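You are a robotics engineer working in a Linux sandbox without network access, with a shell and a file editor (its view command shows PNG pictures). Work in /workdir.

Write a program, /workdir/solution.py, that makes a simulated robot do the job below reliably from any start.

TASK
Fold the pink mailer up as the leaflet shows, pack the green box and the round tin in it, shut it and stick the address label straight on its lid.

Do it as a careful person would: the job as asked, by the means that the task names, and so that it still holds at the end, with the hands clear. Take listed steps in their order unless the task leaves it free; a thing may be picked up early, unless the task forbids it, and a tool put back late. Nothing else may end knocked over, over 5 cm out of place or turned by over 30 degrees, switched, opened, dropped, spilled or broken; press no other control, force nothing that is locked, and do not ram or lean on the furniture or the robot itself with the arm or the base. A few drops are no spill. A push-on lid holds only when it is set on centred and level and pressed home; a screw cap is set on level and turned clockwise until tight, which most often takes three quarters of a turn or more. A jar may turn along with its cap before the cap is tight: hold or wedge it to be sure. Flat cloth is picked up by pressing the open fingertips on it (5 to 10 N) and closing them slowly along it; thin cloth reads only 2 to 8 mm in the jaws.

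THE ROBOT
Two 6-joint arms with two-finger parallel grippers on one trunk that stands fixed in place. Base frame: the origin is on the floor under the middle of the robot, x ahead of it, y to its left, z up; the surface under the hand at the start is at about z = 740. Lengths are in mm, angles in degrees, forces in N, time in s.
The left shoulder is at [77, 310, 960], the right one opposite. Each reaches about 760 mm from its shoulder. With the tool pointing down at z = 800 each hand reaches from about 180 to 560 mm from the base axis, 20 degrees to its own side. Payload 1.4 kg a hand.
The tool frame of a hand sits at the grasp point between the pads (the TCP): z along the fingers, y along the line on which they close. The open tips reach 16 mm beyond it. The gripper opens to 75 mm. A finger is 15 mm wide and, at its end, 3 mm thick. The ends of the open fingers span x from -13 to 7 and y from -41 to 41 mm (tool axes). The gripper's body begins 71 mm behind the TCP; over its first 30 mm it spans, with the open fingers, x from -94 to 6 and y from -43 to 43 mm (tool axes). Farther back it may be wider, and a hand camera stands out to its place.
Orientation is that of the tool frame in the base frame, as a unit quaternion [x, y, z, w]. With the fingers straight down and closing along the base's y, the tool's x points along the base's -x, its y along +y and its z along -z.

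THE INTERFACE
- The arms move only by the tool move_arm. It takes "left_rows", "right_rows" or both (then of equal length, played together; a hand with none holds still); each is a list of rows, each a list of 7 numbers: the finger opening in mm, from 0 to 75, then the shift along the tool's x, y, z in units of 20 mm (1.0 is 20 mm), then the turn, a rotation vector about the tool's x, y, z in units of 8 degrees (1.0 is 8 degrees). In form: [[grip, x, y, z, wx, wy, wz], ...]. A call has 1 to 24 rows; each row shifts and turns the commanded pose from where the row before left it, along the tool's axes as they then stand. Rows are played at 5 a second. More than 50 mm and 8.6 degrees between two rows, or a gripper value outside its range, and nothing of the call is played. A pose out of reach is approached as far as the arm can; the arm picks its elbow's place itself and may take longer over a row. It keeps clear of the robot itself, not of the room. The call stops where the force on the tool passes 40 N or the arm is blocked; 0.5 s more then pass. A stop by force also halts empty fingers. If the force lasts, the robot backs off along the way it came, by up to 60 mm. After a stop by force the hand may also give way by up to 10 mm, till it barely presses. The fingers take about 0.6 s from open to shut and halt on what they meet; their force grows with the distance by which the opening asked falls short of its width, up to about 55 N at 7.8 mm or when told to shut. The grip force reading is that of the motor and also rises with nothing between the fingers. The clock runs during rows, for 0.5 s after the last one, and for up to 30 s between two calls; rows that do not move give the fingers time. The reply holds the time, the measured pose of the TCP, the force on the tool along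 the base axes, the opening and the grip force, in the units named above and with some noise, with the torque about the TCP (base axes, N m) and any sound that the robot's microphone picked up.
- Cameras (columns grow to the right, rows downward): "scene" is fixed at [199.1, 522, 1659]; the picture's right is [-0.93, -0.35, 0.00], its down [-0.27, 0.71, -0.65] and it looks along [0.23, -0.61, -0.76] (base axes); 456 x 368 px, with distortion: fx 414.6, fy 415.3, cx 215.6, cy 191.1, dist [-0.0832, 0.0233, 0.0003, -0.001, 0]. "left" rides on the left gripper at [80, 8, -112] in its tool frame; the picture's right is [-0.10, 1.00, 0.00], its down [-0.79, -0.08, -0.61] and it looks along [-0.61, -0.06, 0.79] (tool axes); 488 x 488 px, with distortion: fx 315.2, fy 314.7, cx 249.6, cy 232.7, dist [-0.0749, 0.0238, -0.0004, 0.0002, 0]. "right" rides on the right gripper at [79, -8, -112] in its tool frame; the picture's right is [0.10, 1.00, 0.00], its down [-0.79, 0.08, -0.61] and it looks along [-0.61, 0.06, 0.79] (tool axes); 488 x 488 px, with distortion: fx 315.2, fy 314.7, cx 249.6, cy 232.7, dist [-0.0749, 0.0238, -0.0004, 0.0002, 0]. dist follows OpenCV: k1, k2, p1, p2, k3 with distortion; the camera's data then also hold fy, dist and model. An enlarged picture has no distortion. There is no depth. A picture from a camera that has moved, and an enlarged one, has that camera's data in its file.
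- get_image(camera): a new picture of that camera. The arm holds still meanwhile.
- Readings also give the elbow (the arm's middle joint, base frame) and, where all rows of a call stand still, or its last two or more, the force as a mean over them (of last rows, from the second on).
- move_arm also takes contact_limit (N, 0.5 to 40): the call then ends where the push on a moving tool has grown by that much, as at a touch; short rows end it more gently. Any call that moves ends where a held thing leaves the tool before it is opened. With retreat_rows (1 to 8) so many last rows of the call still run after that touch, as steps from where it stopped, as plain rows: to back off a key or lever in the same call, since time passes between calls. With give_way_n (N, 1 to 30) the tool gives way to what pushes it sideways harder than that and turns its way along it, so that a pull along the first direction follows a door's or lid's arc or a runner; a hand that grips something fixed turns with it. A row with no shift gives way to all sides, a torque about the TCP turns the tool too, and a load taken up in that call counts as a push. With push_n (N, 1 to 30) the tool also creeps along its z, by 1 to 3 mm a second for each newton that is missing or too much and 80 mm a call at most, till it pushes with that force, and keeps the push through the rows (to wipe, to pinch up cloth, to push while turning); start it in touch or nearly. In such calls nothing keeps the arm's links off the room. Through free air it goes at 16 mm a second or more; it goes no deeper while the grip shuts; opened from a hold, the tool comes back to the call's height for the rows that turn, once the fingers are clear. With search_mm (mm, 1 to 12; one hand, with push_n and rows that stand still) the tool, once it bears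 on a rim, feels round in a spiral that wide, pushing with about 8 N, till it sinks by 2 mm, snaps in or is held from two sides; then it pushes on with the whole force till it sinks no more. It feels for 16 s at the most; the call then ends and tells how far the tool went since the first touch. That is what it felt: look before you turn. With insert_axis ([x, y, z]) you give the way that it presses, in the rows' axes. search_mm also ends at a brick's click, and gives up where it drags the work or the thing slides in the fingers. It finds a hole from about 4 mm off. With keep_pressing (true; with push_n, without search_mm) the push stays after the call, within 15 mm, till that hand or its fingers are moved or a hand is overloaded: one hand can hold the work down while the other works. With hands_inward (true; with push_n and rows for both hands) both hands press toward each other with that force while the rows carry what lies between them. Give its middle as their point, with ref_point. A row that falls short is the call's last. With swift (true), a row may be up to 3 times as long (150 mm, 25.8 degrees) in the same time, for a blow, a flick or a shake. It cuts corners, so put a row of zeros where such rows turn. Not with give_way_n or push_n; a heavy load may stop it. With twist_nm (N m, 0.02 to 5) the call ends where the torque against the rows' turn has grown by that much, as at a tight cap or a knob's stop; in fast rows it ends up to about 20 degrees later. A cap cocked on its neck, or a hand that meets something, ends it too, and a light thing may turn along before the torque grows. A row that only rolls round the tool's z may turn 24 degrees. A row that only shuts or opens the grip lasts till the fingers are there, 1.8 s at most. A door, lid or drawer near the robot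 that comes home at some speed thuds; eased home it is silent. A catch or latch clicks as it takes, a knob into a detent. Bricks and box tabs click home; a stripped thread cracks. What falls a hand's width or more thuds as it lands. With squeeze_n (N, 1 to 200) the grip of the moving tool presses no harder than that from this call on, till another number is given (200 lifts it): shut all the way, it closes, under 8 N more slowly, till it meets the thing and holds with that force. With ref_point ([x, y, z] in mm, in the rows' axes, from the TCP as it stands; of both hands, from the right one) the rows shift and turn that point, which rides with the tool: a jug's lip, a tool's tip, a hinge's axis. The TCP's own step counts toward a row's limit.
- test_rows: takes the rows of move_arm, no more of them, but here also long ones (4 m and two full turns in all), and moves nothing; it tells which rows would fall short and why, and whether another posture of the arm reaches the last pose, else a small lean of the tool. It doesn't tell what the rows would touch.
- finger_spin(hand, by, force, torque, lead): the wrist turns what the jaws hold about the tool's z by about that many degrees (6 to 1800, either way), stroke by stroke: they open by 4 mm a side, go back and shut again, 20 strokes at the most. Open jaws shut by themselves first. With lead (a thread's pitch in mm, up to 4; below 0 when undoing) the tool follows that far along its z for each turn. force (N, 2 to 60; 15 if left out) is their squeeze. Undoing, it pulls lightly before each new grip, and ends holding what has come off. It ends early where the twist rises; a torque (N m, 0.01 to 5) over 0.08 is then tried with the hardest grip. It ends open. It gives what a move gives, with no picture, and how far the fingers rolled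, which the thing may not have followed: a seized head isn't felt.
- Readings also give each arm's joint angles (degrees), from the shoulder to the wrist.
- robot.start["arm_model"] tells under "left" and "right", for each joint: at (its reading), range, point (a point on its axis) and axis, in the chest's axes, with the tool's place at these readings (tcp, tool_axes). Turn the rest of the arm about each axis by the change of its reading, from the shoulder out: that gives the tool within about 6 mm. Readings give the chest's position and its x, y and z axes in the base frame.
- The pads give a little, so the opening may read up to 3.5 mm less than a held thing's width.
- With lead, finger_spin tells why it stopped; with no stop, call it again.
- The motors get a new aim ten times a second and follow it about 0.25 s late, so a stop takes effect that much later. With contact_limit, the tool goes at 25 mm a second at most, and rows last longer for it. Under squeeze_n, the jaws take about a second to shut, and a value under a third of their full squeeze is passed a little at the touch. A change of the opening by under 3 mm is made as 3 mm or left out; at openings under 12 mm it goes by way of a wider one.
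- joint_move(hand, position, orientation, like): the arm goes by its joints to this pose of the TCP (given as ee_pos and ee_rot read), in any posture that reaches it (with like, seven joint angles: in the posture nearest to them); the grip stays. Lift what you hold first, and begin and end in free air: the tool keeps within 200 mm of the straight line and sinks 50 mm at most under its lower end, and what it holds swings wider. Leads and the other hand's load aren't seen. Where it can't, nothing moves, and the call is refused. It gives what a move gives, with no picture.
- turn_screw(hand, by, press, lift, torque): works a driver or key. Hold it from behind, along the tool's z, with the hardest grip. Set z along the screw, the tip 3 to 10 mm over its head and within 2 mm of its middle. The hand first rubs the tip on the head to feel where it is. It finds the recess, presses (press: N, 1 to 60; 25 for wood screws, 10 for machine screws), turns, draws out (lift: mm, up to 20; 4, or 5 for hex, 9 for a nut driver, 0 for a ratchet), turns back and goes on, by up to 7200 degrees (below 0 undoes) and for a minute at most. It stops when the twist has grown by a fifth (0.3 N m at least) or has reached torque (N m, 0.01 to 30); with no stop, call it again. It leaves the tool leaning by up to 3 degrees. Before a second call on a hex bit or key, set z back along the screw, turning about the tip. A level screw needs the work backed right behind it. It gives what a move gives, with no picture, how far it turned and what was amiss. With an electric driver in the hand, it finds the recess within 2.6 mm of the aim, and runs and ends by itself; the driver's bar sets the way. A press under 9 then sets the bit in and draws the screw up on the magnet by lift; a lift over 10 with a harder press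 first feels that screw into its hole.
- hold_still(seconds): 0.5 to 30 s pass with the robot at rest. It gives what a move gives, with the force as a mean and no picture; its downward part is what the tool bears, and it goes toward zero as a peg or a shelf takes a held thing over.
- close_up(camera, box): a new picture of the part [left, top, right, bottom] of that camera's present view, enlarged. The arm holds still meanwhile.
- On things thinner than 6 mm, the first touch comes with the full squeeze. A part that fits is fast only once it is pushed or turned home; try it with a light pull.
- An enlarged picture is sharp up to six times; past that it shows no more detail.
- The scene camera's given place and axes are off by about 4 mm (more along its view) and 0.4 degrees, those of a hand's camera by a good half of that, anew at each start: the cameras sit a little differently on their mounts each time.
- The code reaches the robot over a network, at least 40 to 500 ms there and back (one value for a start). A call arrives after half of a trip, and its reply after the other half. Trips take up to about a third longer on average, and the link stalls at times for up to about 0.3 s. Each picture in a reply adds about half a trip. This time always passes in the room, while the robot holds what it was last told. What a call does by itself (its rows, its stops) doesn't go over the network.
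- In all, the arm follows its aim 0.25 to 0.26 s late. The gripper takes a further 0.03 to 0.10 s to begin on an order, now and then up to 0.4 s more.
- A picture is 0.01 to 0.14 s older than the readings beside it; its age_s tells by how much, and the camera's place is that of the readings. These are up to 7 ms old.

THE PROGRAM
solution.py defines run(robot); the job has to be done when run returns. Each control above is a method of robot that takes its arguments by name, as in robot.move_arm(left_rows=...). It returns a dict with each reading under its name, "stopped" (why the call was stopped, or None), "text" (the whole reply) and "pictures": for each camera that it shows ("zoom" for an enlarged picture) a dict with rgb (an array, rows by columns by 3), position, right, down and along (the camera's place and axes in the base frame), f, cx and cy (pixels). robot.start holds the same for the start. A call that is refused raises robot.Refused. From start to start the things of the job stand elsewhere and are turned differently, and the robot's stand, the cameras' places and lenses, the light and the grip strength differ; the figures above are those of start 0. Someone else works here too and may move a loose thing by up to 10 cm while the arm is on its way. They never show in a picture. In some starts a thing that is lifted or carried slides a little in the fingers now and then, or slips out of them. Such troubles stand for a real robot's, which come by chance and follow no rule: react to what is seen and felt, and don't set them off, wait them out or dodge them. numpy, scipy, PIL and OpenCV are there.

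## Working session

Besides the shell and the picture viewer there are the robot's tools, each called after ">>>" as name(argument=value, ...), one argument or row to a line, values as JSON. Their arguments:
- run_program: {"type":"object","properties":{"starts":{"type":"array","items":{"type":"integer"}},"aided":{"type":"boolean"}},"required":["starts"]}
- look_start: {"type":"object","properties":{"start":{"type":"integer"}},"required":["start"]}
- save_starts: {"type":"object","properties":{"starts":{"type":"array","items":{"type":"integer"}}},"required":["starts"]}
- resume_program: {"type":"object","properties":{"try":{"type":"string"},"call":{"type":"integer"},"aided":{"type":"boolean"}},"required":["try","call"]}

Start 0 reads:
t: 0.0
left_ee_pos: [270.5, 452.7, 954.1]
left_ee_rot: [-0.002, 1.0, 0.007, -0.004]
left_contact_force: [-0.4, 0.3, 0.7]
left_wrist_torque: [0.03, -0.01, 0.0]
left_width: 75.0
left_grip_force: 0.0
left_joint angles: [-30.5, 5.6, 0.0, 104.6, 69.7, 90.9, -30.4]
left_elbow: [100.0, 323.0, 1223.0]
right_ee_pos: [343.5, -195.8, 955.4]
right_ee_rot: [0.001, 1.0, 0.004, 0.003]
right_contact_force: [0.0, -0.1, 0.1]
right_wrist_torque: [-0.02, 0.02, 0.01]
right_width: 75.0
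right_grip_force: 0.2
right_joint angles: [17.5, 15.5, 0.0, 92.5, 71.7, 89.7, 17.6]
right_elbow: [146.1, -273.0, 1214.0]
chest position: [-0.0, 0.1, 959.9]
chest axes: [[1.0, 0.0, 0.0], [0.0, 1.0, 0.0], [0.0, 0.0, 1.0]]
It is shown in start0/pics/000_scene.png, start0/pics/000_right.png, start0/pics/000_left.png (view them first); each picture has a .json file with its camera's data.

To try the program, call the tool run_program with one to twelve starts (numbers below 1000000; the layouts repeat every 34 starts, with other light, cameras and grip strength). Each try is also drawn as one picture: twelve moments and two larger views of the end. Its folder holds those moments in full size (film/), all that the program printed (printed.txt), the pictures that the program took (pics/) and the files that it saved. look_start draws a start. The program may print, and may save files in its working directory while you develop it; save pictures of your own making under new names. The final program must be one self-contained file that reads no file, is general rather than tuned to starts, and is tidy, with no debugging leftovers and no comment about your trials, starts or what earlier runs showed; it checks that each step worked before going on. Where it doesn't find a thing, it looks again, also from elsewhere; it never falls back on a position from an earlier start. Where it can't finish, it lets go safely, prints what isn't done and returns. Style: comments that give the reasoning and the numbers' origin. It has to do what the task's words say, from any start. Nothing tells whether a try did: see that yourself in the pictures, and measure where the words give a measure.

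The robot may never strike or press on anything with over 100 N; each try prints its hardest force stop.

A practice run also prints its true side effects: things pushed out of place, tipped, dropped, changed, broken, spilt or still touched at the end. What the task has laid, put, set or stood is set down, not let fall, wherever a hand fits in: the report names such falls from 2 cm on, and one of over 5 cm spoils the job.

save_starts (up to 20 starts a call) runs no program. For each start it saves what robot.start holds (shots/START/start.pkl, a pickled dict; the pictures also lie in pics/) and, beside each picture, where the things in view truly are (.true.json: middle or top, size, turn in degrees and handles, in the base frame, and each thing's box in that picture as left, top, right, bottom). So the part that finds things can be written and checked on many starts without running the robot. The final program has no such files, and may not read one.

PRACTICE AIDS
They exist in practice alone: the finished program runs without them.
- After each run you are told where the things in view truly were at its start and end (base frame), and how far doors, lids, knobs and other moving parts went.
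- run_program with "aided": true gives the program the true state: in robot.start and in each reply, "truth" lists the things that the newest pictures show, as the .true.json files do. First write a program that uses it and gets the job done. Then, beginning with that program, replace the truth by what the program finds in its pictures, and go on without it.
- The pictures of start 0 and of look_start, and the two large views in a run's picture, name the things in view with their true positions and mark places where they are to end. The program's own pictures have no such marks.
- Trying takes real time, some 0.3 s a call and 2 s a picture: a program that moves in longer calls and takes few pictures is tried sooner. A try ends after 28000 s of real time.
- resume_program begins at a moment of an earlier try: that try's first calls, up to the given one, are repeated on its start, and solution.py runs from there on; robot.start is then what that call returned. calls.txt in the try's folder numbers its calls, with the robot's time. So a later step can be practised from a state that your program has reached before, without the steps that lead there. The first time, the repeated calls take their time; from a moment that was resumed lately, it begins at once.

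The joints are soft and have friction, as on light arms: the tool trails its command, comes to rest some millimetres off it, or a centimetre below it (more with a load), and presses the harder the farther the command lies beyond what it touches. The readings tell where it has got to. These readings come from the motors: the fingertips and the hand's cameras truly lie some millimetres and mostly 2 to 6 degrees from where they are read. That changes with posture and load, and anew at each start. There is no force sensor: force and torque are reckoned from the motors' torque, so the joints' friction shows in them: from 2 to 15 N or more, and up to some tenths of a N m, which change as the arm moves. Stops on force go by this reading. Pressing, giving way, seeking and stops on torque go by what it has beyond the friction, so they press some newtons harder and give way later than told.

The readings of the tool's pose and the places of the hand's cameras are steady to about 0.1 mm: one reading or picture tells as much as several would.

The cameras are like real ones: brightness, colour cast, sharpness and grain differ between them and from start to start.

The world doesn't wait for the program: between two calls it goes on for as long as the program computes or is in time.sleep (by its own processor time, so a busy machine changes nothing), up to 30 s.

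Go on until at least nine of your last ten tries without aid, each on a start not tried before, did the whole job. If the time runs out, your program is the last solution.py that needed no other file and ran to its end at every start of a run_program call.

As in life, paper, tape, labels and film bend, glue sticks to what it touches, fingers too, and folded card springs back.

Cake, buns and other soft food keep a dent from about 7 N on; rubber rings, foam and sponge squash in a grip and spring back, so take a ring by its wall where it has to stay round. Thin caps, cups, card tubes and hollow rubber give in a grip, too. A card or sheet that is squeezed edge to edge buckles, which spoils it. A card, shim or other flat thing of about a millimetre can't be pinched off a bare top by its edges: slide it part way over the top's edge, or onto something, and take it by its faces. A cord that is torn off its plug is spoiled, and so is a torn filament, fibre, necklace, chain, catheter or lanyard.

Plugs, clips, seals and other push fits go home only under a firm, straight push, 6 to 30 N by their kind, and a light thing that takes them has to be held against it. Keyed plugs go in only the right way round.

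```bash
cd /workdir; ls -laR . | head -50; cat start0/pics/*.json; nproc; free -g; python3 -c "import cv2, scipy, numpy; print(cv2.__version__, scipy.__version__, numpy.__version__)"
```

```text
.:
total 16
drwxr-xr-x  4 agent agent 4096 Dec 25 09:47 .
drwxr-xr-x 22 root  root  4096 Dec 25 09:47 ..
drwxr-xr-x  2 agent agent 4096 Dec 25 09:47 pics
drwxr-xr-x  3 agent agent 4096 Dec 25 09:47 start0

./pics:
total 8
drwxr-xr-x 2 agent agent 4096 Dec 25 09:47 .
drwxr-xr-x 4 agent agent 4096 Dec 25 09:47 ..

./start0:
total 12
drwxr-xr-x 3 agent agent 4096 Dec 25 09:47 .
drwxr-xr-x 4 agent agent 4096 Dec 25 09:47 ..
drwxr-xr-x 2 agent agent 4096 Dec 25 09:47 pics

./start0/pics:
total 864
drwxr-xr-x 2 agent agent   4096 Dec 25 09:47 .
drwxr-xr-x 3 agent agent   4096 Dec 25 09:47 ..
-rw-r--r-- 1 agent agent    275 Jan  1  1970 000_left.json
-rw-r--r-- 1 agent agent 300870 Jan  1  1970 000_left.png
-rw-r--r-- 1 agent agent    274 Jan  1  1970 000_right.json
-rw-r--r-- 1 agent agent 286210 Jan  1  1970 000_right.png
-rw-r--r-- 1 agent agent    270 Jan  1  1970 000_scene.json
-rw-r--r-- 1 agent agent 271159 Jan  1  1970 000_scene.png
{"position": [191.6, 459.1, 1065.6], "right": [0.0946, 0.9954, 0.0126], "down": [0.7918, -0.0828, 0.6052], "along": [0.6034, -0.0473, -0.796], "f": 315.2, "cx": 249.6, "cy": 232.7, "fy": 314.7, "dist": [-0.0749, 0.0238, -0.0004, 0.0002, 0], "model": "radial", "age_s": 0.041}{"position": [264.0, -204.1, 1067.6], "right": [-0.0962, 0.9954, 0.007], "down": [0.7847, 0.0715, 0.6157], "along": [0.6124, 0.0648, -0.788], "f": 315.2, "cx": 249.6, "cy": 232.7, "fy": 314.7, "dist": [-0.0749, 0.0238, -0.0004, 0.0002, 0], "model": "radial", "age_s": 0.044}{"position": [199.1, 522.0, 1659.0], "right": [-0.9349, -0.355, 0.0], "down": [-0.2684, 0.7067, -0.6546], "along":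 [0.2324, -0.612, -0.756], "f": 414.6, "cx": 215.6, "cy": 191.1, "fy": 415.3, "dist": [-0.0832, 0.0233, 0.0003, -0.001, 0], "model": "radial", "age_s": 0.1}2
               total        used        free      shared  buff/cache   available
Mem:               3           0           3           0           0           3
Swap:              0           0           0
4.12.0 1.16.1 2.3.5
```

View /workdir/start0/pics/000_scene.png

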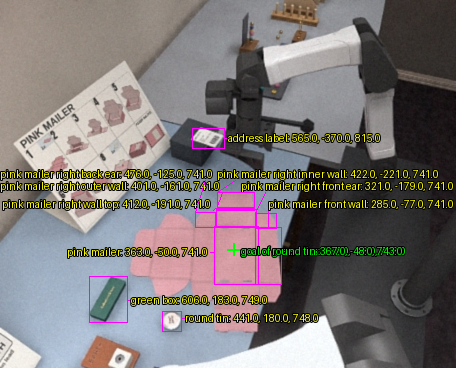

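View /workdir/start0/pics/000_right.png

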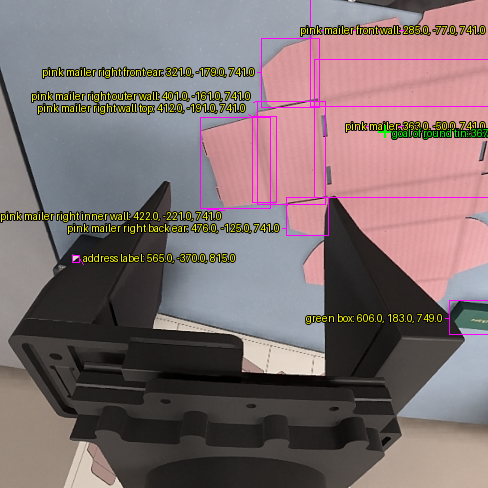

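View /workdir/start0/pics/000_left.png

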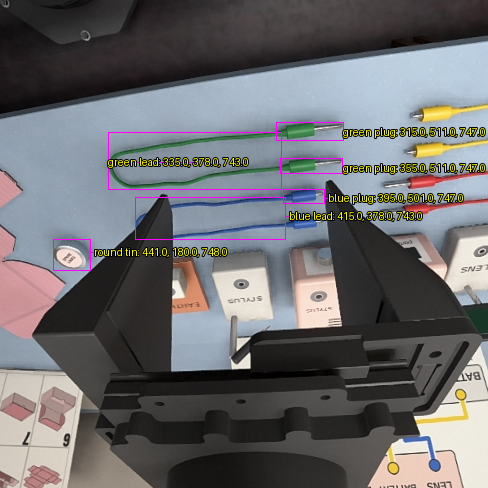

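>>> save_starts(
  starts=[0,1,2,3,4,5,6,7,8,9,10,11,12,13,14,15,16,17,18,19],
)

```text
shots/0: start.pkl, pics/000_scene.true.json, pics/000_right.true.json, pics/000_left.true.json
shots/1: start.pkl, pics/000_scene.true.json, pics/000_right.true.json, pics/000_left.true.json
shots/2: start.pkl, pics/000_scene.true.json, pics/000_right.true.json, pics/000_left.true.json
shots/3: start.pkl, pics/000_scene.true.json, pics/000_right.true.json, pics/000_left.true.json
shots/4: start.pkl, pics/000_scene.true.json, pics/000_right.true.json, pics/000_left.true.json
shots/5: start.pkl, pics/000_scene.true.json, pics/000_right.true.json, pics/000_left.true.json
shots/6: start.pkl, pics/000_scene.true.json, pics/000_right.true.json, pics/000_left.true.json
shots/7: start.pkl, pics/000_scene.true.json, pics/000_right.true.json, pics/000_left.true.json
shots/8: start.pkl, pics/000_scene.true.json, pics/000_right.true.json, pics/000_left.true.json
shots/9: start.pkl, pics/000_scene.true.json, pics/000_right.true.json, pics/000_left.true.json
shots/10: start.pkl, pics/000_scene.true.json, pics/000_right.true.json, pics/000_left.true.json
shots/11: start.pkl, pics/000_scene.true.json, pics/000_right.true.json, pics/000_left.true.json
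shots/12: start.pkl, pics/000_scene.true.json, pics/000_right.true.json, pics/000_left.true.json
shots/13: start.pkl, pics/000_scene.true.json, pics/000_right.true.json, pics/000_left.true.json
shots/14: start.pkl, pics/000_scene.true.json, pics/000_right.true.json, pics/000_left.true.json
shots/15: start.pkl, pics/000_scene.true.json, pics/000_right.true.json, pics/000_left.true.json
shots/16: start.pkl, pics/000_scene.true.json, pics/000_right.true.json, pics/000_left.true.json
shots/17: start.pkl, pics/000_scene.true.json, pics/000_right.true.json, pics/000_left.true.json
shots/18: start.pkl, pics/000_scene.true.json, pics/000_right.true.json, pics/000_left.true.json
shots/19: start.pkl, pics/000_scene.true.json, pics/000_right.true.json, pics/000_left.true.json
```

>>> save_starts(
  starts=[20,21,22,23,24,25,26,27,28,29,30,31,32,33],
)

```text
shots/20: start.pkl, pics/000_scene.true.json, pics/000_right.true.json, pics/000_left.true.json
shots/21: start.pkl, pics/000_scene.true.json, pics/000_right.true.json, pics/000_left.true.json
shots/22: start.pkl, pics/000_scene.true.json, pics/000_right.true.json, pics/000_left.true.json
shots/23: start.pkl, pics/000_scene.true.json, pics/000_right.true.json, pics/000_left.true.json
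shots/24: start.pkl, pics/000_scene.true.json, pics/000_right.true.json, pics/000_left.true.json
shots/25: start.pkl, pics/000_scene.true.json, pics/000_right.true.json, pics/000_left.true.json
shots/26: start.pkl, pics/000_scene.true.json, pics/000_right.true.json, pics/000_left.true.json
shots/27: start.pkl, pics/000_scene.true.json, pics/000_right.true.json, pics/000_left.true.json
shots/28: start.pkl, pics/000_scene.true.json, pics/000_right.true.json, pics/000_left.true.json
shots/29: start.pkl, pics/000_scene.true.json, pics/000_right.true.json, pics/000_left.true.json
shots/30: start.pkl, pics/000_scene.true.json, pics/000_right.true.json, pics/000_left.true.json
shots/31: start.pkl, pics/000_scene.true.json, pics/000_right.true.json, pics/000_left.true.json
shots/32: start.pkl, pics/000_scene.true.json, pics/000_right.true.json, pics/000_left.true.json
shots/33: start.pkl, pics/000_scene.true.json, pics/000_right.true.json, pics/000_left.true.json
```

```bash
cd /workdir; ls -la shots/0 shots/0/pics; cat shots/0/pics/000_scene.true.json; echo; cat shots/0/pics/000_right.true.json; echo; python3 -c "
import pickle
s=pickle.load(open('shots/0/start.pkl','rb'))
for k,v in s.items():
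    if k=='pictures':
        for c,p in v.items(): print(c,{kk:(vv if kk!='rgb' else vv.shape) for kk,vv in p.items()})
    else: print(k,v)
"
```

```text
shots/0:
total 1904
drwxr-xr-x  3 agent agent    4096 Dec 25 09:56 .
drwxr-xr-x 36 agent agent    4096 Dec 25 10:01 ..
drwxr-xr-x  2 agent agent    4096 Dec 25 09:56 pics
-rw-r--r--  1 agent agent 1937258 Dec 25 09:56 start.pkl

shots/0/pics:
total 872
drwxr-xr-x 2 agent agent   4096 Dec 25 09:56 .
drwxr-xr-x 3 agent agent   4096 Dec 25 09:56 ..
-rw-r--r-- 1 agent agent    275 Jan  1  1970 000_left.json
-rw-r--r-- 1 agent agent 305005 Jan  1  1970 000_left.png
-rw-r--r-- 1 agent agent   2902 Jan  1  1970 000_left.true.json
-rw-r--r-- 1 agent agent    274 Jan  1  1970 000_right.json
-rw-r--r-- 1 agent agent 278809 Jan  1  1970 000_right.png
-rw-r--r-- 1 agent agent   2987 Jan  1  1970 000_right.true.json
-rw-r--r-- 1 agent agent    270 Jan  1  1970 000_scene.json
-rw-r--r-- 1 agent agent 267896 Jan  1  1970 000_scene.png
-rw-r--r-- 1 agent agent   3019 Jan  1  1970 000_scene.true.json
{"time_s": 0.0, "things": [{"name": "pink mailer", "centre": [363.0, -50.0, 741.0], "size": [176.0, 108.0, 3.0], "yaw": -71.0, "tilt": 0, "foot_top_z": [740.0, 743.0], "box": [214, 226, 258, 284]}, {"name": "green box", "centre": [606.0, 183.0, 749.0], "size": [107.0, 42.0, 18.0], "yaw": -89.0, "tilt": 0, "foot_top_z": [740.0, 758.0], "box": [89, 276, 127, 322]}, {"name": "pink mailer inside", "top": [367.0, -48.0, 743.0], "size": [132.0, 81.0], "yaw": -71.0}, {"name": "round tin", "centre": [441.0, 180.0, 748.0], "size": [44.0, 44.0, 17.0], "yaw": 122.0, "tilt": 0, "foot_top_z": [740.0, 757.0], "box": [162, 311, 181, 331]}, {"name": "address label", "centre": [565.0, -370.0, 815.0], "size": [60.0, 80.0, 0.0], "yaw": -96.0, "tilt": 0, "foot_top_z":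 [815.0, 816.0], "box": [192, 128, 224, 148]}, {"name": "pink mailer right front ear", "centre": [321.0, -179.0, 741.0], "handles": [[331.0, -195.0, 741.0]], "moves": "turns", "axis": [-0.94, -0.33, 0.0], "pivot": [312.0, -157.0, 741.0], "now": -0.0, "shut_open": [90.0, 0.0], "box": [255, 213, 276, 228]}, {"name": "green plug", "centre": [315.0, 511.0, 747.0], "size": [14.0, 14.0, 68.0], "yaw": -12.0, "tilt": 90, "foot_top_z": [740.0, 754.0]}, {"name": "pink mailer right wall top", "centre": [412.0, -191.0, 741.0], "moves": "turns", "axis": [-0.94, -0.33, 0.0], "pivot": [411.0, -188.0, 741.0], "now": 0.0, "shut_open": [90.0, 0.0], "box": [217, 207, 254, 210]}, {"name": "pink mailer right outer wall", "centre": [401.0, -161.0, 741.0], "moves": "turns", "axis": [-0.94, -0.33, 0.0], "pivot": [392.0, -133.0, 741.0], "now": -0.0, "shut_open": [90.0, 0.0], "box": [216, 209, 256, 227]}, {"name": "pink mailer right inner wall", "centre": [422.0, -221.0, 741.0], "handles": [[429.0, -241.0, 741.0]], "moves": "turns", "axis": [-0.94, -0.33, 0.0], "pivot": [413.0, -194.0, 741.0], "now": 0.0, "shut_open": [90.0, 0.0], "box": [217, 192, 254, 208]}, {"name": "green plug", "centre": [355.0, 511.0, 747.0], "size": [14.0, 14.0, 68.0], "yaw": -9.0, "tilt": 90, "foot_top_z": [740.0, 754.0]}, {"name": "green lead", "centre": [335.0, 378.0, 743.0], "corners": [[315.0, 479.0, 747.0], [317.0, 293.0, 742.0], [352.0, 294.0, 742.0], [355.0, 479.0, 747.0]], "top_z": 747.0}, {"name": "blue plug", "centre": [395.0, 501.0, 747.0], "size": [14.0, 14.0, 48.0], "yaw": -174.0, "tilt": 90, "foot_top_z": [740.0, 754.0]}, {"name": "pink mailer front wall", "centre": [285.0, -77.0, 741.0], "moves": "turns", "axis": [-0.33, 0.94, 0.0], "pivot": [312.0, -67.0, 741.0], "now": 0.0, "shut_open": [90.0, 0.0], "box":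 [255, 227, 281, 284]}, {"name": "pink mailer right back ear", "centre": [476.0, -125.0, 741.0], "handles": [[478.0, -144.0, 741.0]], "moves": "turns", "axis": [-0.94, -0.33, 0.0], "pivot": [470.0, -102.0, 741.0], "now": 0.0, "shut_open": [90.0, 0.0], "box": [195, 212, 215, 227]}, {"name": "blue lead", "centre": [415.0, 378.0, 743.0], "corners": [[395.0, 479.0, 747.0], [403.0, 292.0, 742.0], [433.0, 292.0, 742.0], [435.0, 479.0, 747.0]], "top_z": 747.0}]}
{"time_s": 0.0, "things": [{"name": "pink mailer", "centre": [363.0, -50.0, 741.0], "size": [176.0, 108.0, 3.0], "yaw": -71.0, "tilt": 0, "foot_top_z": [740.0, 743.0], "box": [314, 59, 510, 197]}, {"name": "green box", "centre": [606.0, 183.0, 749.0], "size": [107.0, 42.0, 18.0], "yaw": -89.0, "tilt": 0, "foot_top_z": [740.0, 758.0], "box": [449, 300, 510, 334]}, {"name": "pink mailer inside", "top": [367.0, -48.0, 743.0], "size": [132.0, 81.0], "yaw": -71.0}, {"name": "round tin", "centre": [441.0, 180.0, 748.0], "size": [44.0, 44.0, 17.0], "yaw": 122.0, "tilt": 0, "foot_top_z": [740.0, 757.0]}, {"name": "address label", "centre": [565.0, -370.0, 815.0], "size": [60.0, 80.0, 0.0], "yaw": -96.0, "tilt": 0, "foot_top_z": [815.0, 816.0], "box": [72, 255, 79, 262]}, {"name": "pink mailer right front ear", "centre": [321.0, -179.0, 741.0], "handles": [[331.0, -195.0, 741.0]], "moves": "turns", "axis": [-0.94, -0.33, 0.0], "pivot": [312.0, -157.0, 741.0], "now": -0.0, "shut_open": [90.0, 0.0], "box": [261, 38, 319, 107]}, {"name": "green plug", "centre": [315.0, 511.0, 747.0], "size": [14.0, 14.0, 68.0], "yaw": -12.0, "tilt": 90, "foot_top_z": [740.0, 754.0]}, {"name": "pink mailer right wall top", "centre": [412.0, -191.0, 741.0], "moves": "turns", "axis": [-0.94, -0.33, 0.0], "pivot": [411.0, -188.0, 741.0], "now": 0.0, "shut_open":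 [90.0, 0.0], "box": [252, 116, 276, 202]}, {"name": "pink mailer right outer wall", "centre": [401.0, -161.0, 741.0], "moves": "turns", "axis": [-0.94, -0.33, 0.0], "pivot": [392.0, -133.0, 741.0], "now": -0.0, "shut_open": [90.0, 0.0], "box": [257, 101, 325, 204]}, {"name": "pink mailer right inner wall", "centre": [422.0, -221.0, 741.0], "handles": [[429.0, -241.0, 741.0]], "moves": "turns", "axis": [-0.94, -0.33, 0.0], "pivot": [413.0, -194.0, 741.0], "now": 0.0, "shut_open": [90.0, 0.0], "box": [200, 117, 270, 208]}, {"name": "green plug", "centre": [355.0, 511.0, 747.0], "size": [14.0, 14.0, 68.0], "yaw": -9.0, "tilt": 90, "foot_top_z": [740.0, 754.0]}, {"name": "green lead", "centre": [335.0, 378.0, 743.0], "corners": [[315.0, 479.0, 747.0], [317.0, 293.0, 742.0], [352.0, 294.0, 742.0], [355.0, 479.0, 747.0]], "top_z": 747.0}, {"name": "blue plug", "centre": [395.0, 501.0, 747.0], "size": [14.0, 14.0, 48.0], "yaw": -174.0, "tilt": 90, "foot_top_z": [740.0, 754.0]}, {"name": "pink mailer front wall", "centre": [285.0, -77.0, 741.0], "moves": "turns", "axis": [-0.33, 0.94, 0.0], "pivot": [312.0, -67.0, 741.0], "now": 0.0, "shut_open": [90.0, 0.0], "box": [310, -12, 509, 106]}, {"name": "pink mailer right back ear", "centre": [476.0, -125.0, 741.0], "handles": [[478.0, -144.0, 741.0]], "moves": "turns", "axis": [-0.94, -0.33, 0.0], "pivot": [470.0, -102.0, 741.0], "now": 0.0, "shut_open": [90.0, 0.0], "box": [286, 197, 328, 235]}, {"name": "blue lead", "centre": [415.0, 378.0, 743.0], "corners": [[395.0, 479.0, 747.0], [403.0, 292.0, 742.0], [433.0, 292.0, 742.0], [435.0, 479.0, 747.0]], "top_z": 747.0}]}
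stopped None
text t: 0.0
left_ee_pos: [270.5, 452.7, 954.1]
left_ee_rot: [-0.002, 1.0, 0.007, -0.004]
left_contact_force: [-0.4, 0.3, 0.7]
left_wrist_torque: [0.03, -0.01, 0.0]
left_width: 75.0
left_grip_force: 0.0
left_joint angles: [-30.5, 5.6, 0.0, 104.6, 69.7, 90.9, -30.4]
left_elbow: [100.0, 323.0, 1223.0]
right_ee_pos: [343.5, -195.8, 955.4]
right_ee_rot: [0.001, 1.0, 0.004, 0.003]
right_contact_force: [0.0, -0.1, 0.1]
right_wrist_torque: [-0.02, 0.02, 0.01]
right_width: 75.0
right_grip_force: 0.2
right_joint angles: [17.5, 15.5, 0.0, 92.5, 71.7, 89.7, 17.6]
right_elbow: [146.1, -273.0, 1214.0]
chest position: [-0.0, 0.1, 959.9]
chest axes: [[1.0, 0.0, 0.0], [0.0, 1.0, 0.0], [0.0, 0.0, 1.0]]
t 0.0
left_ee_pos [270.5, 452.7, 954.1]
left_ee_rot [-0.002, 1.0, 0.007, -0.004]
left_contact_force [-0.4, 0.3, 0.7]
left_wrist_torque [0.03, -0.01, 0.0]
left_width 75.0
left_grip_force 0.0
left_joint angles [-30.5, 5.6, 0.0, 104.6, 69.7, 90.9, -30.4]
left_elbow [100.0, 323.0, 1223.0]
right_ee_pos [343.5, -195.8, 955.4]
right_ee_rot [0.001, 1.0, 0.004, 0.003]
right_contact_force [0.0, -0.1, 0.1]
right_wrist_torque [-0.02, 0.02, 0.01]
right_width 75.0
right_grip_force 0.2
right_joint angles [17.5, 15.5, 0.0, 92.5, 71.7, 89.7, 17.6]
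right_elbow [146.1, -273.0, 1214.0]
chest position [-0.0, 0.1, 959.9]
chest axes [[1.0, 0.0, 0.0], [0.0, 1.0, 0.0], [0.0, 0.0, 1.0]]
scene {'position': array([ 199.1,  522. , 1659. ]), 'right': array([-0.9349, -0.355 ,  0.    ]), 'down': array([-0.2684,  0.7067, -0.6546]), 'along': array([ 0.2324, -0.612 , -0.756 ]), 'f': 414.6, 'cx': 215.6, 'cy': 191.1, 'fy': 415.3, 'dist': array([-0.0832,  0.0233,  0.0003, -0.001 ,  0.    ]), 'model': 'radial', 'age_s': 0.1, 'rgb': (368, 456, 3)}
right {'position': array([ 264. , -204.1, 1067.6]), 'right': array([-0.0962,  0.9954,  0.007 ]), 'down': array([0.7847, 0.0715, 0.6157]), 'along': array([ 0.6124,  0.0648, -0.788 ]), 'f': 315.2, 'cx': 249.6, 'cy': 232.7, 'fy': 314.7, 'dist': array([-0.0749,  0.0238, -0.0004,  0.0002,  0.    ]), 'model': 'radial', 'age_s': 0.044, 'rgb': (488, 488, 3)}
left {'position': array([ 191.6,  459.1, 1065.6]), 'right': array([0.0946, 0.9954, 0.0126]), 'down': array([ 0.7918, -0.0828,  0.6052]), 'along': array([ 0.6034, -0.0473, -0.796 ]), 'f': 315.2, 'cx': 249.6, 'cy': 232.7, 'fy': 314.7, 'dist': array([-0.0749,  0.0238, -0.0004,  0.0002,  0.    ]), 'model': 'radial', 'age_s': 0.041, 'rgb': (488, 488, 3)}
arm_model {'left': {'at': [-30.51, 5.63, 0.0, 104.64, 69.66, 90.87, -30.36], 'range': [[-148.0, 173.0], [-88.0, 118.0], [0.0, 0.0], [2.0, 175.0], [-88.0, 88.0], [2.0, 178.0], [-118.0, 118.0]], 'point': [[60.0, 300.0, -40.9], [77.2, 310.1, 0.0], [77.2, 310.1, 0.0], [99.5, 323.3, 262.7], [315.4, 450.5, 234.1], [349.5, 470.6, 160.2], [315.3, 451.1, 124.8]], 'axis': [[0.0, 0.0, -1.0], [-0.5077, 0.8615, 0.0], [0.0, 0.0, 0.0], [-0.5077, 0.8615, 0.0], [-0.5077, 0.8615, 0.0], [0.8615, 0.5077, 0.0012], [0.0066, -0.0136, 0.9999]], 'slides': [False, False, False, False, False, False, False], 'tcp': [270.4, 452.7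, -5.8], 'tool_axes': [[-1.0, -0.0027, 0.0066], [-0.0026, 0.9999, 0.0137], [-0.0066, 0.0136, -0.9999]]}, 'right': {'at': [17.46, 15.5, 0.0, 92.45, 71.66, 89.67, 17.56], 'range': [[-148.0, 173.0], [-88.0, 118.0], [0.0, 0.0], [2.0, 175.0], [-88.0, 88.0], [2.0, 178.0], [-118.0, 118.0]], 'point': [[60.0, -300.0, -40.9], [79.1, -294.0, 0.0], [79.1, -294.0, 0.0], [146.4, -272.8, 254.4], [386.3, -197.3, 236.0], [424.5, -185.3, 162.3], [387.0, -196.9, 126.7]], 'axis': [[0.0, 0.0, 1.0], [-0.3001, 0.9539, 0.0], [0.0, 0.0, 0.0], [-0.3001, 0.9539, 0.0], [-0.3001, 0.9539, 0.0], [-0.9539, -0.3001, -0.0069], [0.0048, 0.0076, -1.0]], 'slides': [False, False, False, False, False, False, False], 'tcp': [343.6, -195.8, -4.5], 'tool_axes': [[-1.0, 0.0018, -0.0048], [0.0017, 1.0, 0.0076], [0.0048, 0.0076, -1.0]]}}
```

```bash
cd /workdir; mkdir -p tmp; python3 -c "
import cv2, numpy as np
ims=[cv2.imread(f'shots/{i}/pics/000_scene.png') for i in range(34)]
print(set(i.shape for i in ims))
for k in range(3):
    sub=ims[k*12:(k+1)*12]
    while len(sub)<12: sub.append(np.zeros_like(ims[0]))
    sub=[cv2.resize(s,(456,368)) for s in sub]
    cv2.imwrite(f'tmp/m{k}.png',np.vstack([np.hstack(sub[r*4:r*4+4]) for r in range(3)]))
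cv2.imwrite('tmp/s0.png',cv2.resize(ims[0],None,fx=3,fy=3,interpolation=cv2.INTER_CUBIC))
"
```

```text
{(368, 456, 3)}
```

View /workdir/tmp/s0.png

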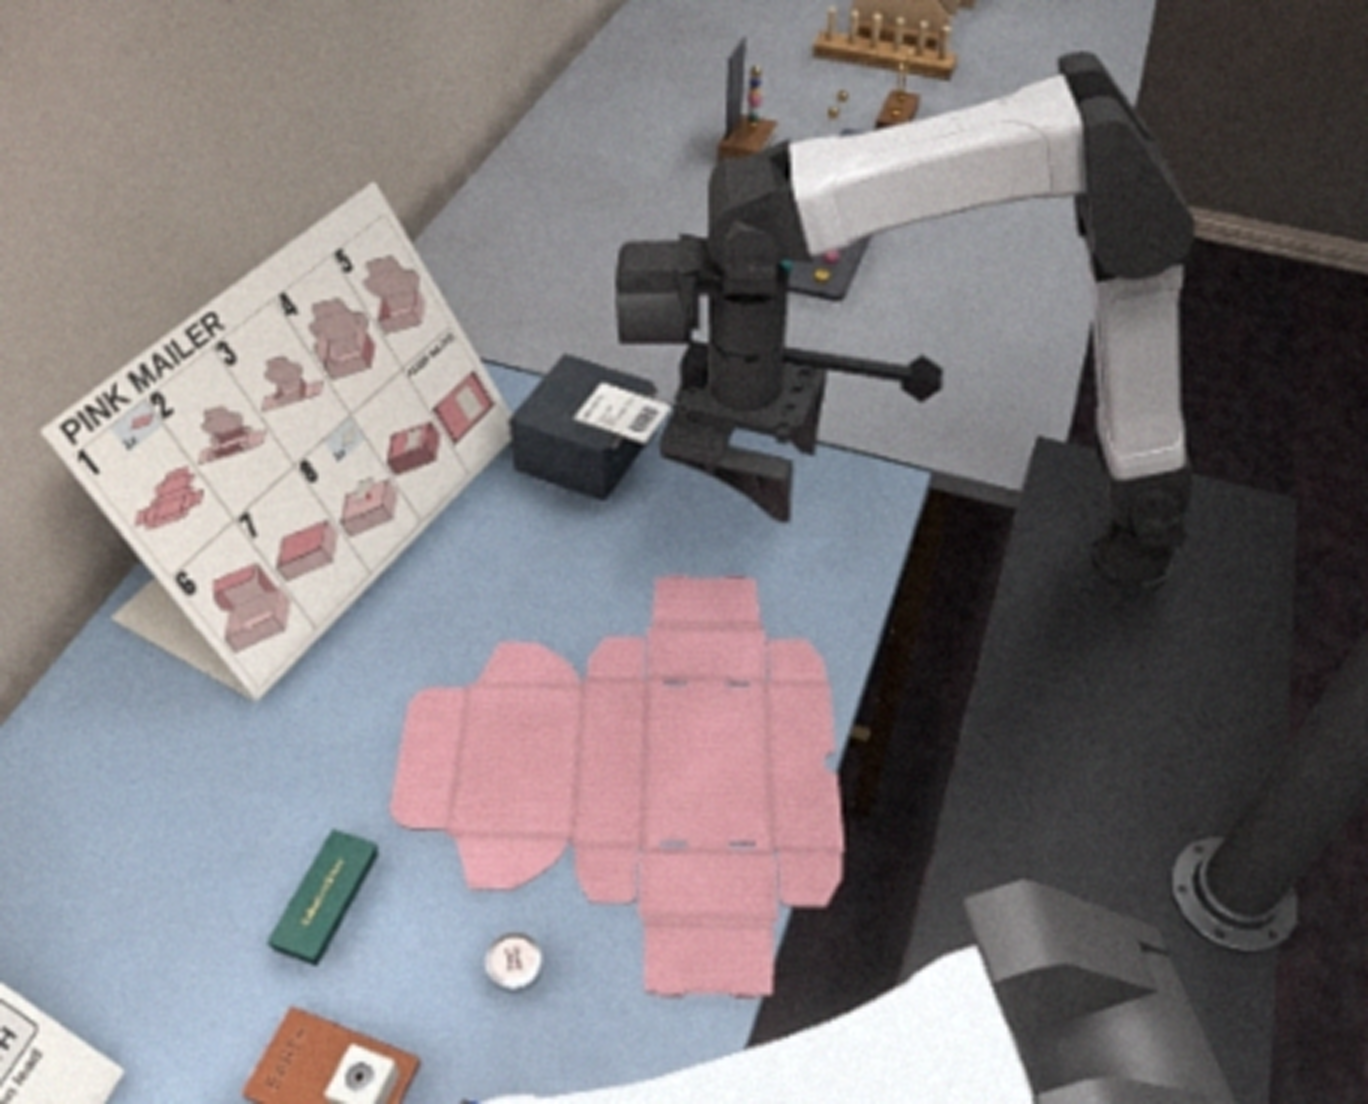

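View /workdir/tmp/m0.png

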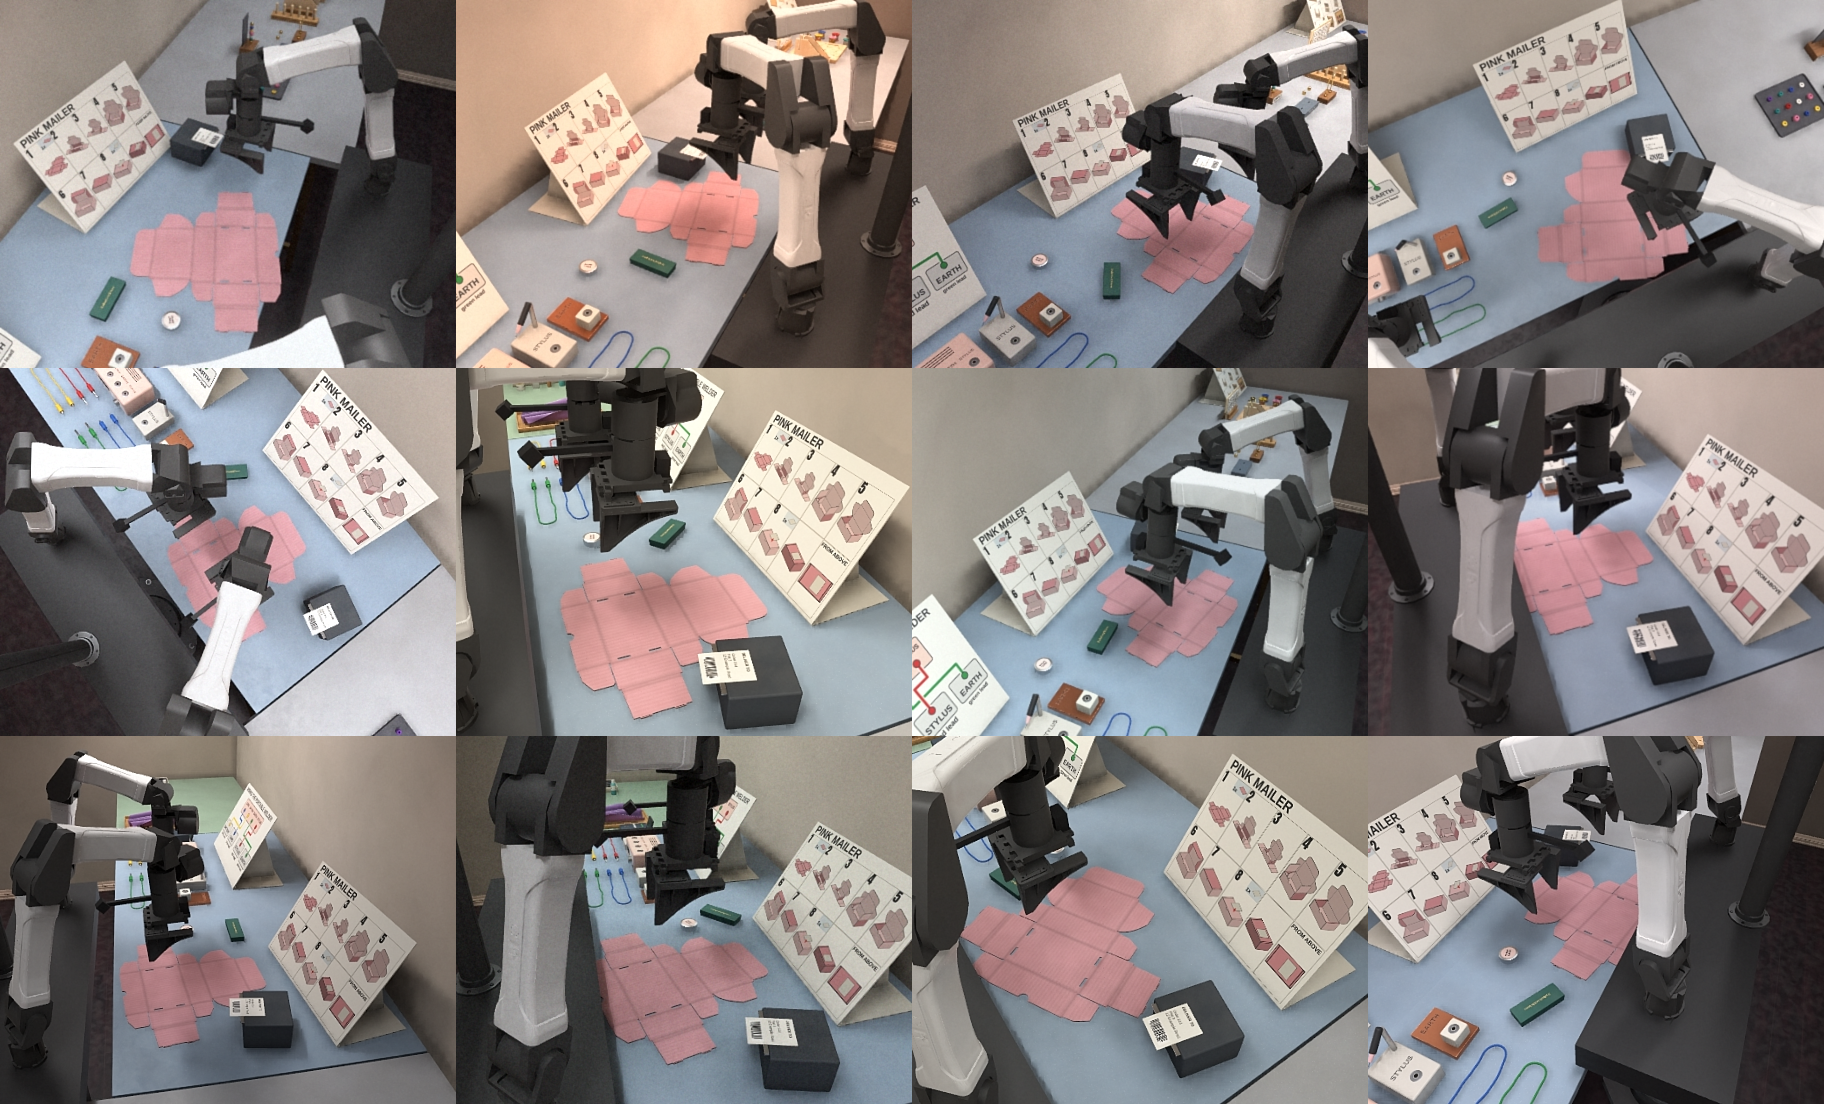

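```bash
cd /workdir; cat > tmp/tab.py <<'E'
import json,pickle,numpy as np
allnames=set()
for i in range(34):
    T={}
    for c in ['scene','left','right']:
        for t in json.load(open(f'shots/{i}/pics/000_{c}.true.json'))['things']:
            T[t['name']]=t
    allnames|=set(T)
    s=pickle.load(open(f'shots/{i}/start.pkl','rb'))
    def f(n):
        t=T.get(n)
        return (t['centre'],t['size'],t['yaw']) if t else None
    print(i,f('pink mailer'),f('green box'),f('round tin'),f('address label'), 'cam',s['pictures']['scene']['position'])
print(sorted(allnames))
E
python3 tmp/tab.py
```

```text
0 ([363.0, -50.0, 741.0], [176.0, 108.0, 3.0], -71.0) ([606.0, 183.0, 749.0], [107.0, 42.0, 18.0], -89.0) ([441.0, 180.0, 748.0], [44.0, 44.0, 17.0], 122.0) ([565.0, -370.0, 815.0], [60.0, 80.0, 0.0], -96.0) cam [ 199.1  522.  1659. ]
1 ([381.0, -84.0, 741.0], [176.0, 108.0, 3.0], -74.0) ([426.0, 186.0, 749.0], [107.0, 42.0, 18.0], -1.0) ([552.0, 274.0, 748.0], [44.0, 44.0, 17.0], -162.0) ([527.0, -247.0, 815.0], [60.0, 80.0, 0.0], -91.0) cam [ -25.8  922.9 1539. ]
2 ([346.0, 55.0, 741.0], [176.0, 108.0, 3.0], -87.0) ([425.0, 331.0, 749.0], [107.0, 42.0, 18.0], 131.0) ([609.0, 404.0, 748.0], [44.0, 44.0, 17.0], -163.0) ([477.0, -170.0, 815.0], [60.0, 80.0, 0.0], -73.0) cam [-118.5  910.7 1654.1]
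3 ([308.0, -15.0, 741.0], [176.0, 108.0, 3.0], -111.0) ([514.0, 250.0, 749.0], [107.0, 42.0, 18.0], 96.0) ([596.0, 182.0, 748.0], [44.0, 44.0, 17.0], -141.0) ([483.0, -226.0, 815.0], [60.0, 80.0, 0.0], -105.0) cam [ 217.4  118.7 1828.7]
4 ([359.0, -36.0, 741.0], [176.0, 108.0, 3.0], -99.0) ([570.0, 184.0, 749.0], [107.0, 42.0, 18.0], -32.0) ([362.0, 266.0, 748.0], [44.0, 44.0, 17.0], 51.0) ([499.0, -314.0, 815.0], [60.0, 80.0, 0.0], -103.0) cam [ 276.8 -124.3 1771.4]
5 ([338.0, -79.0, 741.0], [176.0, 108.0, 3.0], -88.0) ([502.0, 187.0, 749.0], [107.0, 42.0, 18.0], -137.0) ([325.0, 218.0, 748.0], [44.0, 44.0, 17.0], -100.0) ([443.0, -295.0, 815.0], [60.0, 80.0, 0.0], -103.0) cam [ 214.7 -738.4 1363. ]
6 ([361.0, 15.0, 741.0], [176.0, 108.0, 3.0], -102.0) ([520.0, 198.0, 749.0], [107.0, 42.0, 18.0], -87.0) ([606.0, 348.0, 748.0], [44.0, 44.0, 17.0], -98.0) ([531.0, -266.0, 815.0], [60.0, 80.0, 0.0], -78.0) cam [  88.6  967.1 1640.1]
7 ([248.0, 101.0, 741.0], [176.0, 108.0, 3.0], -89.0) ([447.0, 350.0, 749.0], [107.0, 42.0, 18.0], 48.0) ([390.0, 248.0, 748.0], [44.0, 44.0, 17.0], -42.0) ([369.0, -230.0, 815.0], [60.0, 80.0, 0.0], -97.0) cam [ 103.  -626.6 1401.4]
8 ([341.0, 7.0, 741.0], [176.0, 108.0, 3.0], -85.0) ([580.0, 238.0, 749.0], [107.0, 42.0, 18.0], 89.0) ([431.0, 259.0, 748.0], [44.0, 44.0, 17.0], 10.0) ([522.0, -184.0, 815.0], [60.0, 80.0, 0.0], -100.0) cam [ 314.4 -987.8 1572.4]
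9 ([269.0, 58.0, 741.0], [176.0, 108.0, 3.0], -79.0) ([514.0, 303.0, 749.0], [107.0, 42.0, 18.0], -47.0) ([415.0, 272.0, 748.0], [44.0, 44.0, 17.0], 115.0) ([431.0, -188.0, 815.0], [60.0, 80.0, 0.0], -107.0) cam [ 157.2 -629.7 1321.5]
10 ([318.0, -14.0, 741.0], [176.0, 108.0, 3.0], -61.0) ([331.0, 224.0, 749.0], [107.0, 42.0, 18.0], 104.0) ([469.0, 269.0, 748.0], [44.0, 44.0, 17.0], 65.0) ([389.0, -299.0, 815.0], [60.0, 80.0, 0.0], -103.0) cam [ 116.  -586.4 1501.7]
11 ([254.0, 8.0, 741.0], [176.0, 108.0, 3.0], -99.0) ([299.0, 326.0, 749.0], [107.0, 42.0, 18.0], 64.0) ([427.0, 235.0, 748.0], [44.0, 44.0, 17.0], -72.0) ([467.0, -218.0, 815.0], [60.0, 80.0, 0.0], -71.0) cam [  28.5  709.3 1388.2]
12 ([287.0, 158.0, 741.0], [176.0, 108.0, 3.0], -104.0) ([622.0, 277.0, 749.0], [107.0, 42.0, 18.0], -11.0) ([440.0, 356.0, 748.0], [44.0, 44.0, 17.0], 152.0) ([458.0, -166.0, 815.0], [60.0, 80.0, 0.0], -88.0) cam [-230.4 -682.4 2169.3]
13 ([387.0, -132.0, 741.0], [176.0, 108.0, 3.0], -92.0) ([576.0, 78.0, 749.0], [107.0, 42.0, 18.0], -14.0) ([566.0, 206.0, 748.0], [44.0, 44.0, 17.0], -36.0) ([519.0, -357.0, 815.0], [60.0, 80.0, 0.0], -72.0) cam [ 178.6  527.3 1633.5]
14 ([321.0, -39.0, 741.0], [176.0, 108.0, 3.0], -86.0) ([362.0, 203.0, 749.0], [107.0, 42.0, 18.0], -12.0) ([467.0, 218.0, 748.0], [44.0, 44.0, 17.0], 32.0) ([453.0, -302.0, 815.0], [60.0, 80.0, 0.0], -99.0) cam [ 121.2  -98.2 1741.5]
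15 ([292.0, 85.0, 741.0], [176.0, 108.0, 3.0], -99.0) ([476.0, 333.0, 749.0], [107.0, 42.0, 18.0], 50.0) ([327.0, 390.0, 748.0], [44.0, 44.0, 17.0], 110.0) ([400.0, -173.0, 815.0], [60.0, 80.0, 0.0], -104.0) cam [ 104.7  743.7 1380.4]
16 ([367.0, 27.0, 741.0], [176.0, 108.0, 3.0], -88.0) ([564.0, 251.0, 749.0], [107.0, 42.0, 18.0], -98.0) ([359.0, 327.0, 748.0], [44.0, 44.0, 17.0], -16.0) ([520.0, -229.0, 815.0], [60.0, 80.0, 0.0], -92.0) cam [  -89.6 -1242.   1732.6]
17 ([341.0, 26.0, 741.0], [176.0, 108.0, 3.0], -110.0) ([685.0, 156.0, 749.0], [107.0, 42.0, 18.0], 10.0) ([513.0, 249.0, 748.0], [44.0, 44.0, 17.0], -44.0) ([522.0, -232.0, 815.0], [60.0, 80.0, 0.0], -89.0) cam [ 345.1 -672.9 1446.3]
18 ([361.0, 5.0, 741.0], [176.0, 108.0, 3.0], -100.0) ([558.0, 310.0, 749.0], [107.0, 42.0, 18.0], 7.0) ([490.0, 207.0, 748.0], [44.0, 44.0, 17.0], 76.0) ([533.0, -210.0, 815.0], [60.0, 80.0, 0.0], -103.0) cam [ -32.3  923.3 1548.8]
19 ([223.0, 42.0, 741.0], [176.0, 108.0, 3.0], -68.0) ([405.0, 283.0, 749.0], [107.0, 42.0, 18.0], 177.0) ([439.0, 360.0, 748.0], [44.0, 44.0, 17.0], 42.0) ([433.0, -193.0, 815.0], [60.0, 80.0, 0.0], -108.0) cam [ 186.4   27.3 1741.1]
20 ([311.0, -7.0, 741.0], [176.0, 108.0, 3.0], -107.0) ([494.0, 173.0, 749.0], [107.0, 42.0, 18.0], 19.0) ([612.0, 70.0, 748.0], [44.0, 44.0, 17.0], 148.0) ([498.0, -279.0, 815.0], [60.0, 80.0, 0.0], -113.0) cam [ -264.  -1466.9  2271.8]
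21 ([291.0, -22.0, 741.0], [176.0, 108.0, 3.0], -96.0) ([252.0, 284.0, 749.0], [107.0, 42.0, 18.0], 143.0) ([589.0, 294.0, 748.0], [44.0, 44.0, 17.0], -122.0) ([416.0, -275.0, 815.0], [60.0, 80.0, 0.0], -101.0) cam [ 172.  -598.1 1541.6]
22 ([263.0, 41.0, 741.0], [176.0, 108.0, 3.0], -98.0) ([448.0, 240.0, 749.0], [107.0, 42.0, 18.0], -8.0) ([383.0, 351.0, 748.0], [44.0, 44.0, 17.0], 43.0) ([470.0, -242.0, 815.0], [60.0, 80.0, 0.0], -93.0) cam [  35.9  564.5 1509.9]
23 ([313.0, -69.0, 741.0], [176.0, 108.0, 3.0], -108.0) ([476.0, 231.0, 749.0], [107.0, 42.0, 18.0], -79.0) ([592.0, 221.0, 748.0], [44.0, 44.0, 17.0], 109.0) ([464.0, -284.0, 815.0], [60.0, 80.0, 0.0], -112.0) cam [ 145.8  108.7 1823. ]
24 ([232.0, 50.0, 741.0], [176.0, 108.0, 3.0], -92.0) ([560.0, 126.0, 749.0], [107.0, 42.0, 18.0], -105.0) ([586.0, 279.0, 748.0], [44.0, 44.0, 17.0], -111.0) ([473.0, -257.0, 815.0], [60.0, 80.0, 0.0], -61.0) cam [ 144.6 -230.2 1755. ]
25 ([285.0, 62.0, 741.0], [176.0, 108.0, 3.0], -111.0) ([426.0, 304.0, 749.0], [107.0, 42.0, 18.0], -15.0) ([571.0, 246.0, 748.0], [44.0, 44.0, 17.0], 2.0) ([437.0, -203.0, 815.0], [60.0, 80.0, 0.0], -115.0) cam [ 202.2 -652.6 1380. ]
26 ([415.0, 54.0, 741.0], [176.0, 108.0, 3.0], -52.0) ([658.0, 354.0, 749.0], [107.0, 42.0, 18.0], 125.0) ([374.0, 332.0, 748.0], [44.0, 44.0, 17.0], 124.0) ([570.0, -231.0, 815.0], [60.0, 80.0, 0.0], -69.0) cam [  47.5  782.5 1819.8]
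27 ([245.0, 32.0, 741.0], [176.0, 108.0, 3.0], -70.0) ([495.0, 322.0, 749.0], [107.0, 42.0, 18.0], -170.0) ([565.0, 203.0, 748.0], [44.0, 44.0, 17.0], -26.0) ([394.0, -195.0, 815.0], [60.0, 80.0, 0.0], -90.0) cam [ 132.9  -85.2 1722.9]
28 ([358.0, -22.0, 741.0], [176.0, 108.0, 3.0], -59.0) ([560.0, 218.0, 749.0], [107.0, 42.0, 18.0], 161.0) ([510.0, 322.0, 748.0], [44.0, 44.0, 17.0], -63.0) ([539.0, -182.0, 815.0], [60.0, 80.0, 0.0], -86.0) cam [-115.3 -392.9 1860.9]
29 ([343.0, 20.0, 741.0], [176.0, 108.0, 3.0], -86.0) ([640.0, 177.0, 749.0], [107.0, 42.0, 18.0], 2.0) ([502.0, 313.0, 748.0], [44.0, 44.0, 17.0], 138.0) ([569.0, -251.0, 815.0], [60.0, 80.0, 0.0], -86.0) cam [ 244.9 -659.5 1429.3]
30 ([350.0, -115.0, 741.0], [176.0, 108.0, 3.0], -75.0) ([278.0, 175.0, 749.0], [107.0, 42.0, 18.0], -81.0) ([413.0, 131.0, 748.0], [44.0, 44.0, 17.0], -110.0) ([469.0, -290.0, 815.0], [60.0, 80.0, 0.0], -118.0) cam [  68.2  640.9 1333.6]
31 ([222.0, 97.0, 741.0], [176.0, 108.0, 3.0], -88.0) ([359.0, 336.0, 749.0], [107.0, 42.0, 18.0], 109.0) ([505.0, 323.0, 748.0], [44.0, 44.0, 17.0], -96.0) ([429.0, -215.0, 815.0], [60.0, 80.0, 0.0], -70.0) cam [ 150.1   18.4 1836.8]
32 ([291.0, -116.0, 741.0], [176.0, 108.0, 3.0], -73.0) ([395.0, 136.0, 749.0], [107.0, 42.0, 18.0], -163.0) ([499.0, 190.0, 748.0], [44.0, 44.0, 17.0], -150.0) ([418.0, -318.0, 815.0], [60.0, 80.0, 0.0], -84.0) cam [ 131.1 -733.5 1348.2]
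33 ([314.0, 82.0, 741.0], [176.0, 108.0, 3.0], -76.0) ([545.0, 356.0, 749.0], [107.0, 42.0, 18.0], 40.0) ([432.0, 307.0, 748.0], [44.0, 44.0, 17.0], 48.0) ([468.0, -134.0, 815.0], [60.0, 80.0, 0.0], -117.0) cam [ 102.7 1014.5 1609.5]
['address label', 'blue lead', 'blue plug', 'earth block', 'green box', 'green lead', 'green plug', 'label feeder', 'pink mailer', 'pink mailer back wall', 'pink mailer front wall', 'pink mailer inside', 'pink mailer left back ear', 'pink mailer left front ear', 'pink mailer left inner wall', 'pink mailer left lid wing', 'pink mailer left outer wall', 'pink mailer left wall top', 'pink mailer lid', 'pink mailer right back ear', 'pink mailer right front ear', 'pink mailer right inner wall', 'pink mailer right lid wing', 'pink mailer right outer wall', 'pink mailer right wall top', 'pink mailer tuck flap', 'portable welder', 'round tin', 'stylus stand']
```

```bash
cd /workdir; cat > solution.py <<'E'
import numpy as np
def run(robot):
    s=robot.start
    print(s.get('truth'))
    for box in ([300,20,456,190],[265,30,365,110],[340,70,456,160],[255,85,340,170],[320,130,420,215],[80,100,330,340],[210,240,310,340]):
        r=robot.close_up(camera='scene',box=box)
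        print(r['text'])
        print({k:v for k,v in r['pictures']['zoom'].items() if k!='rgb'}, r['pictures']['zoom']['rgb'].shape)
E
```

```text
(no output)
```

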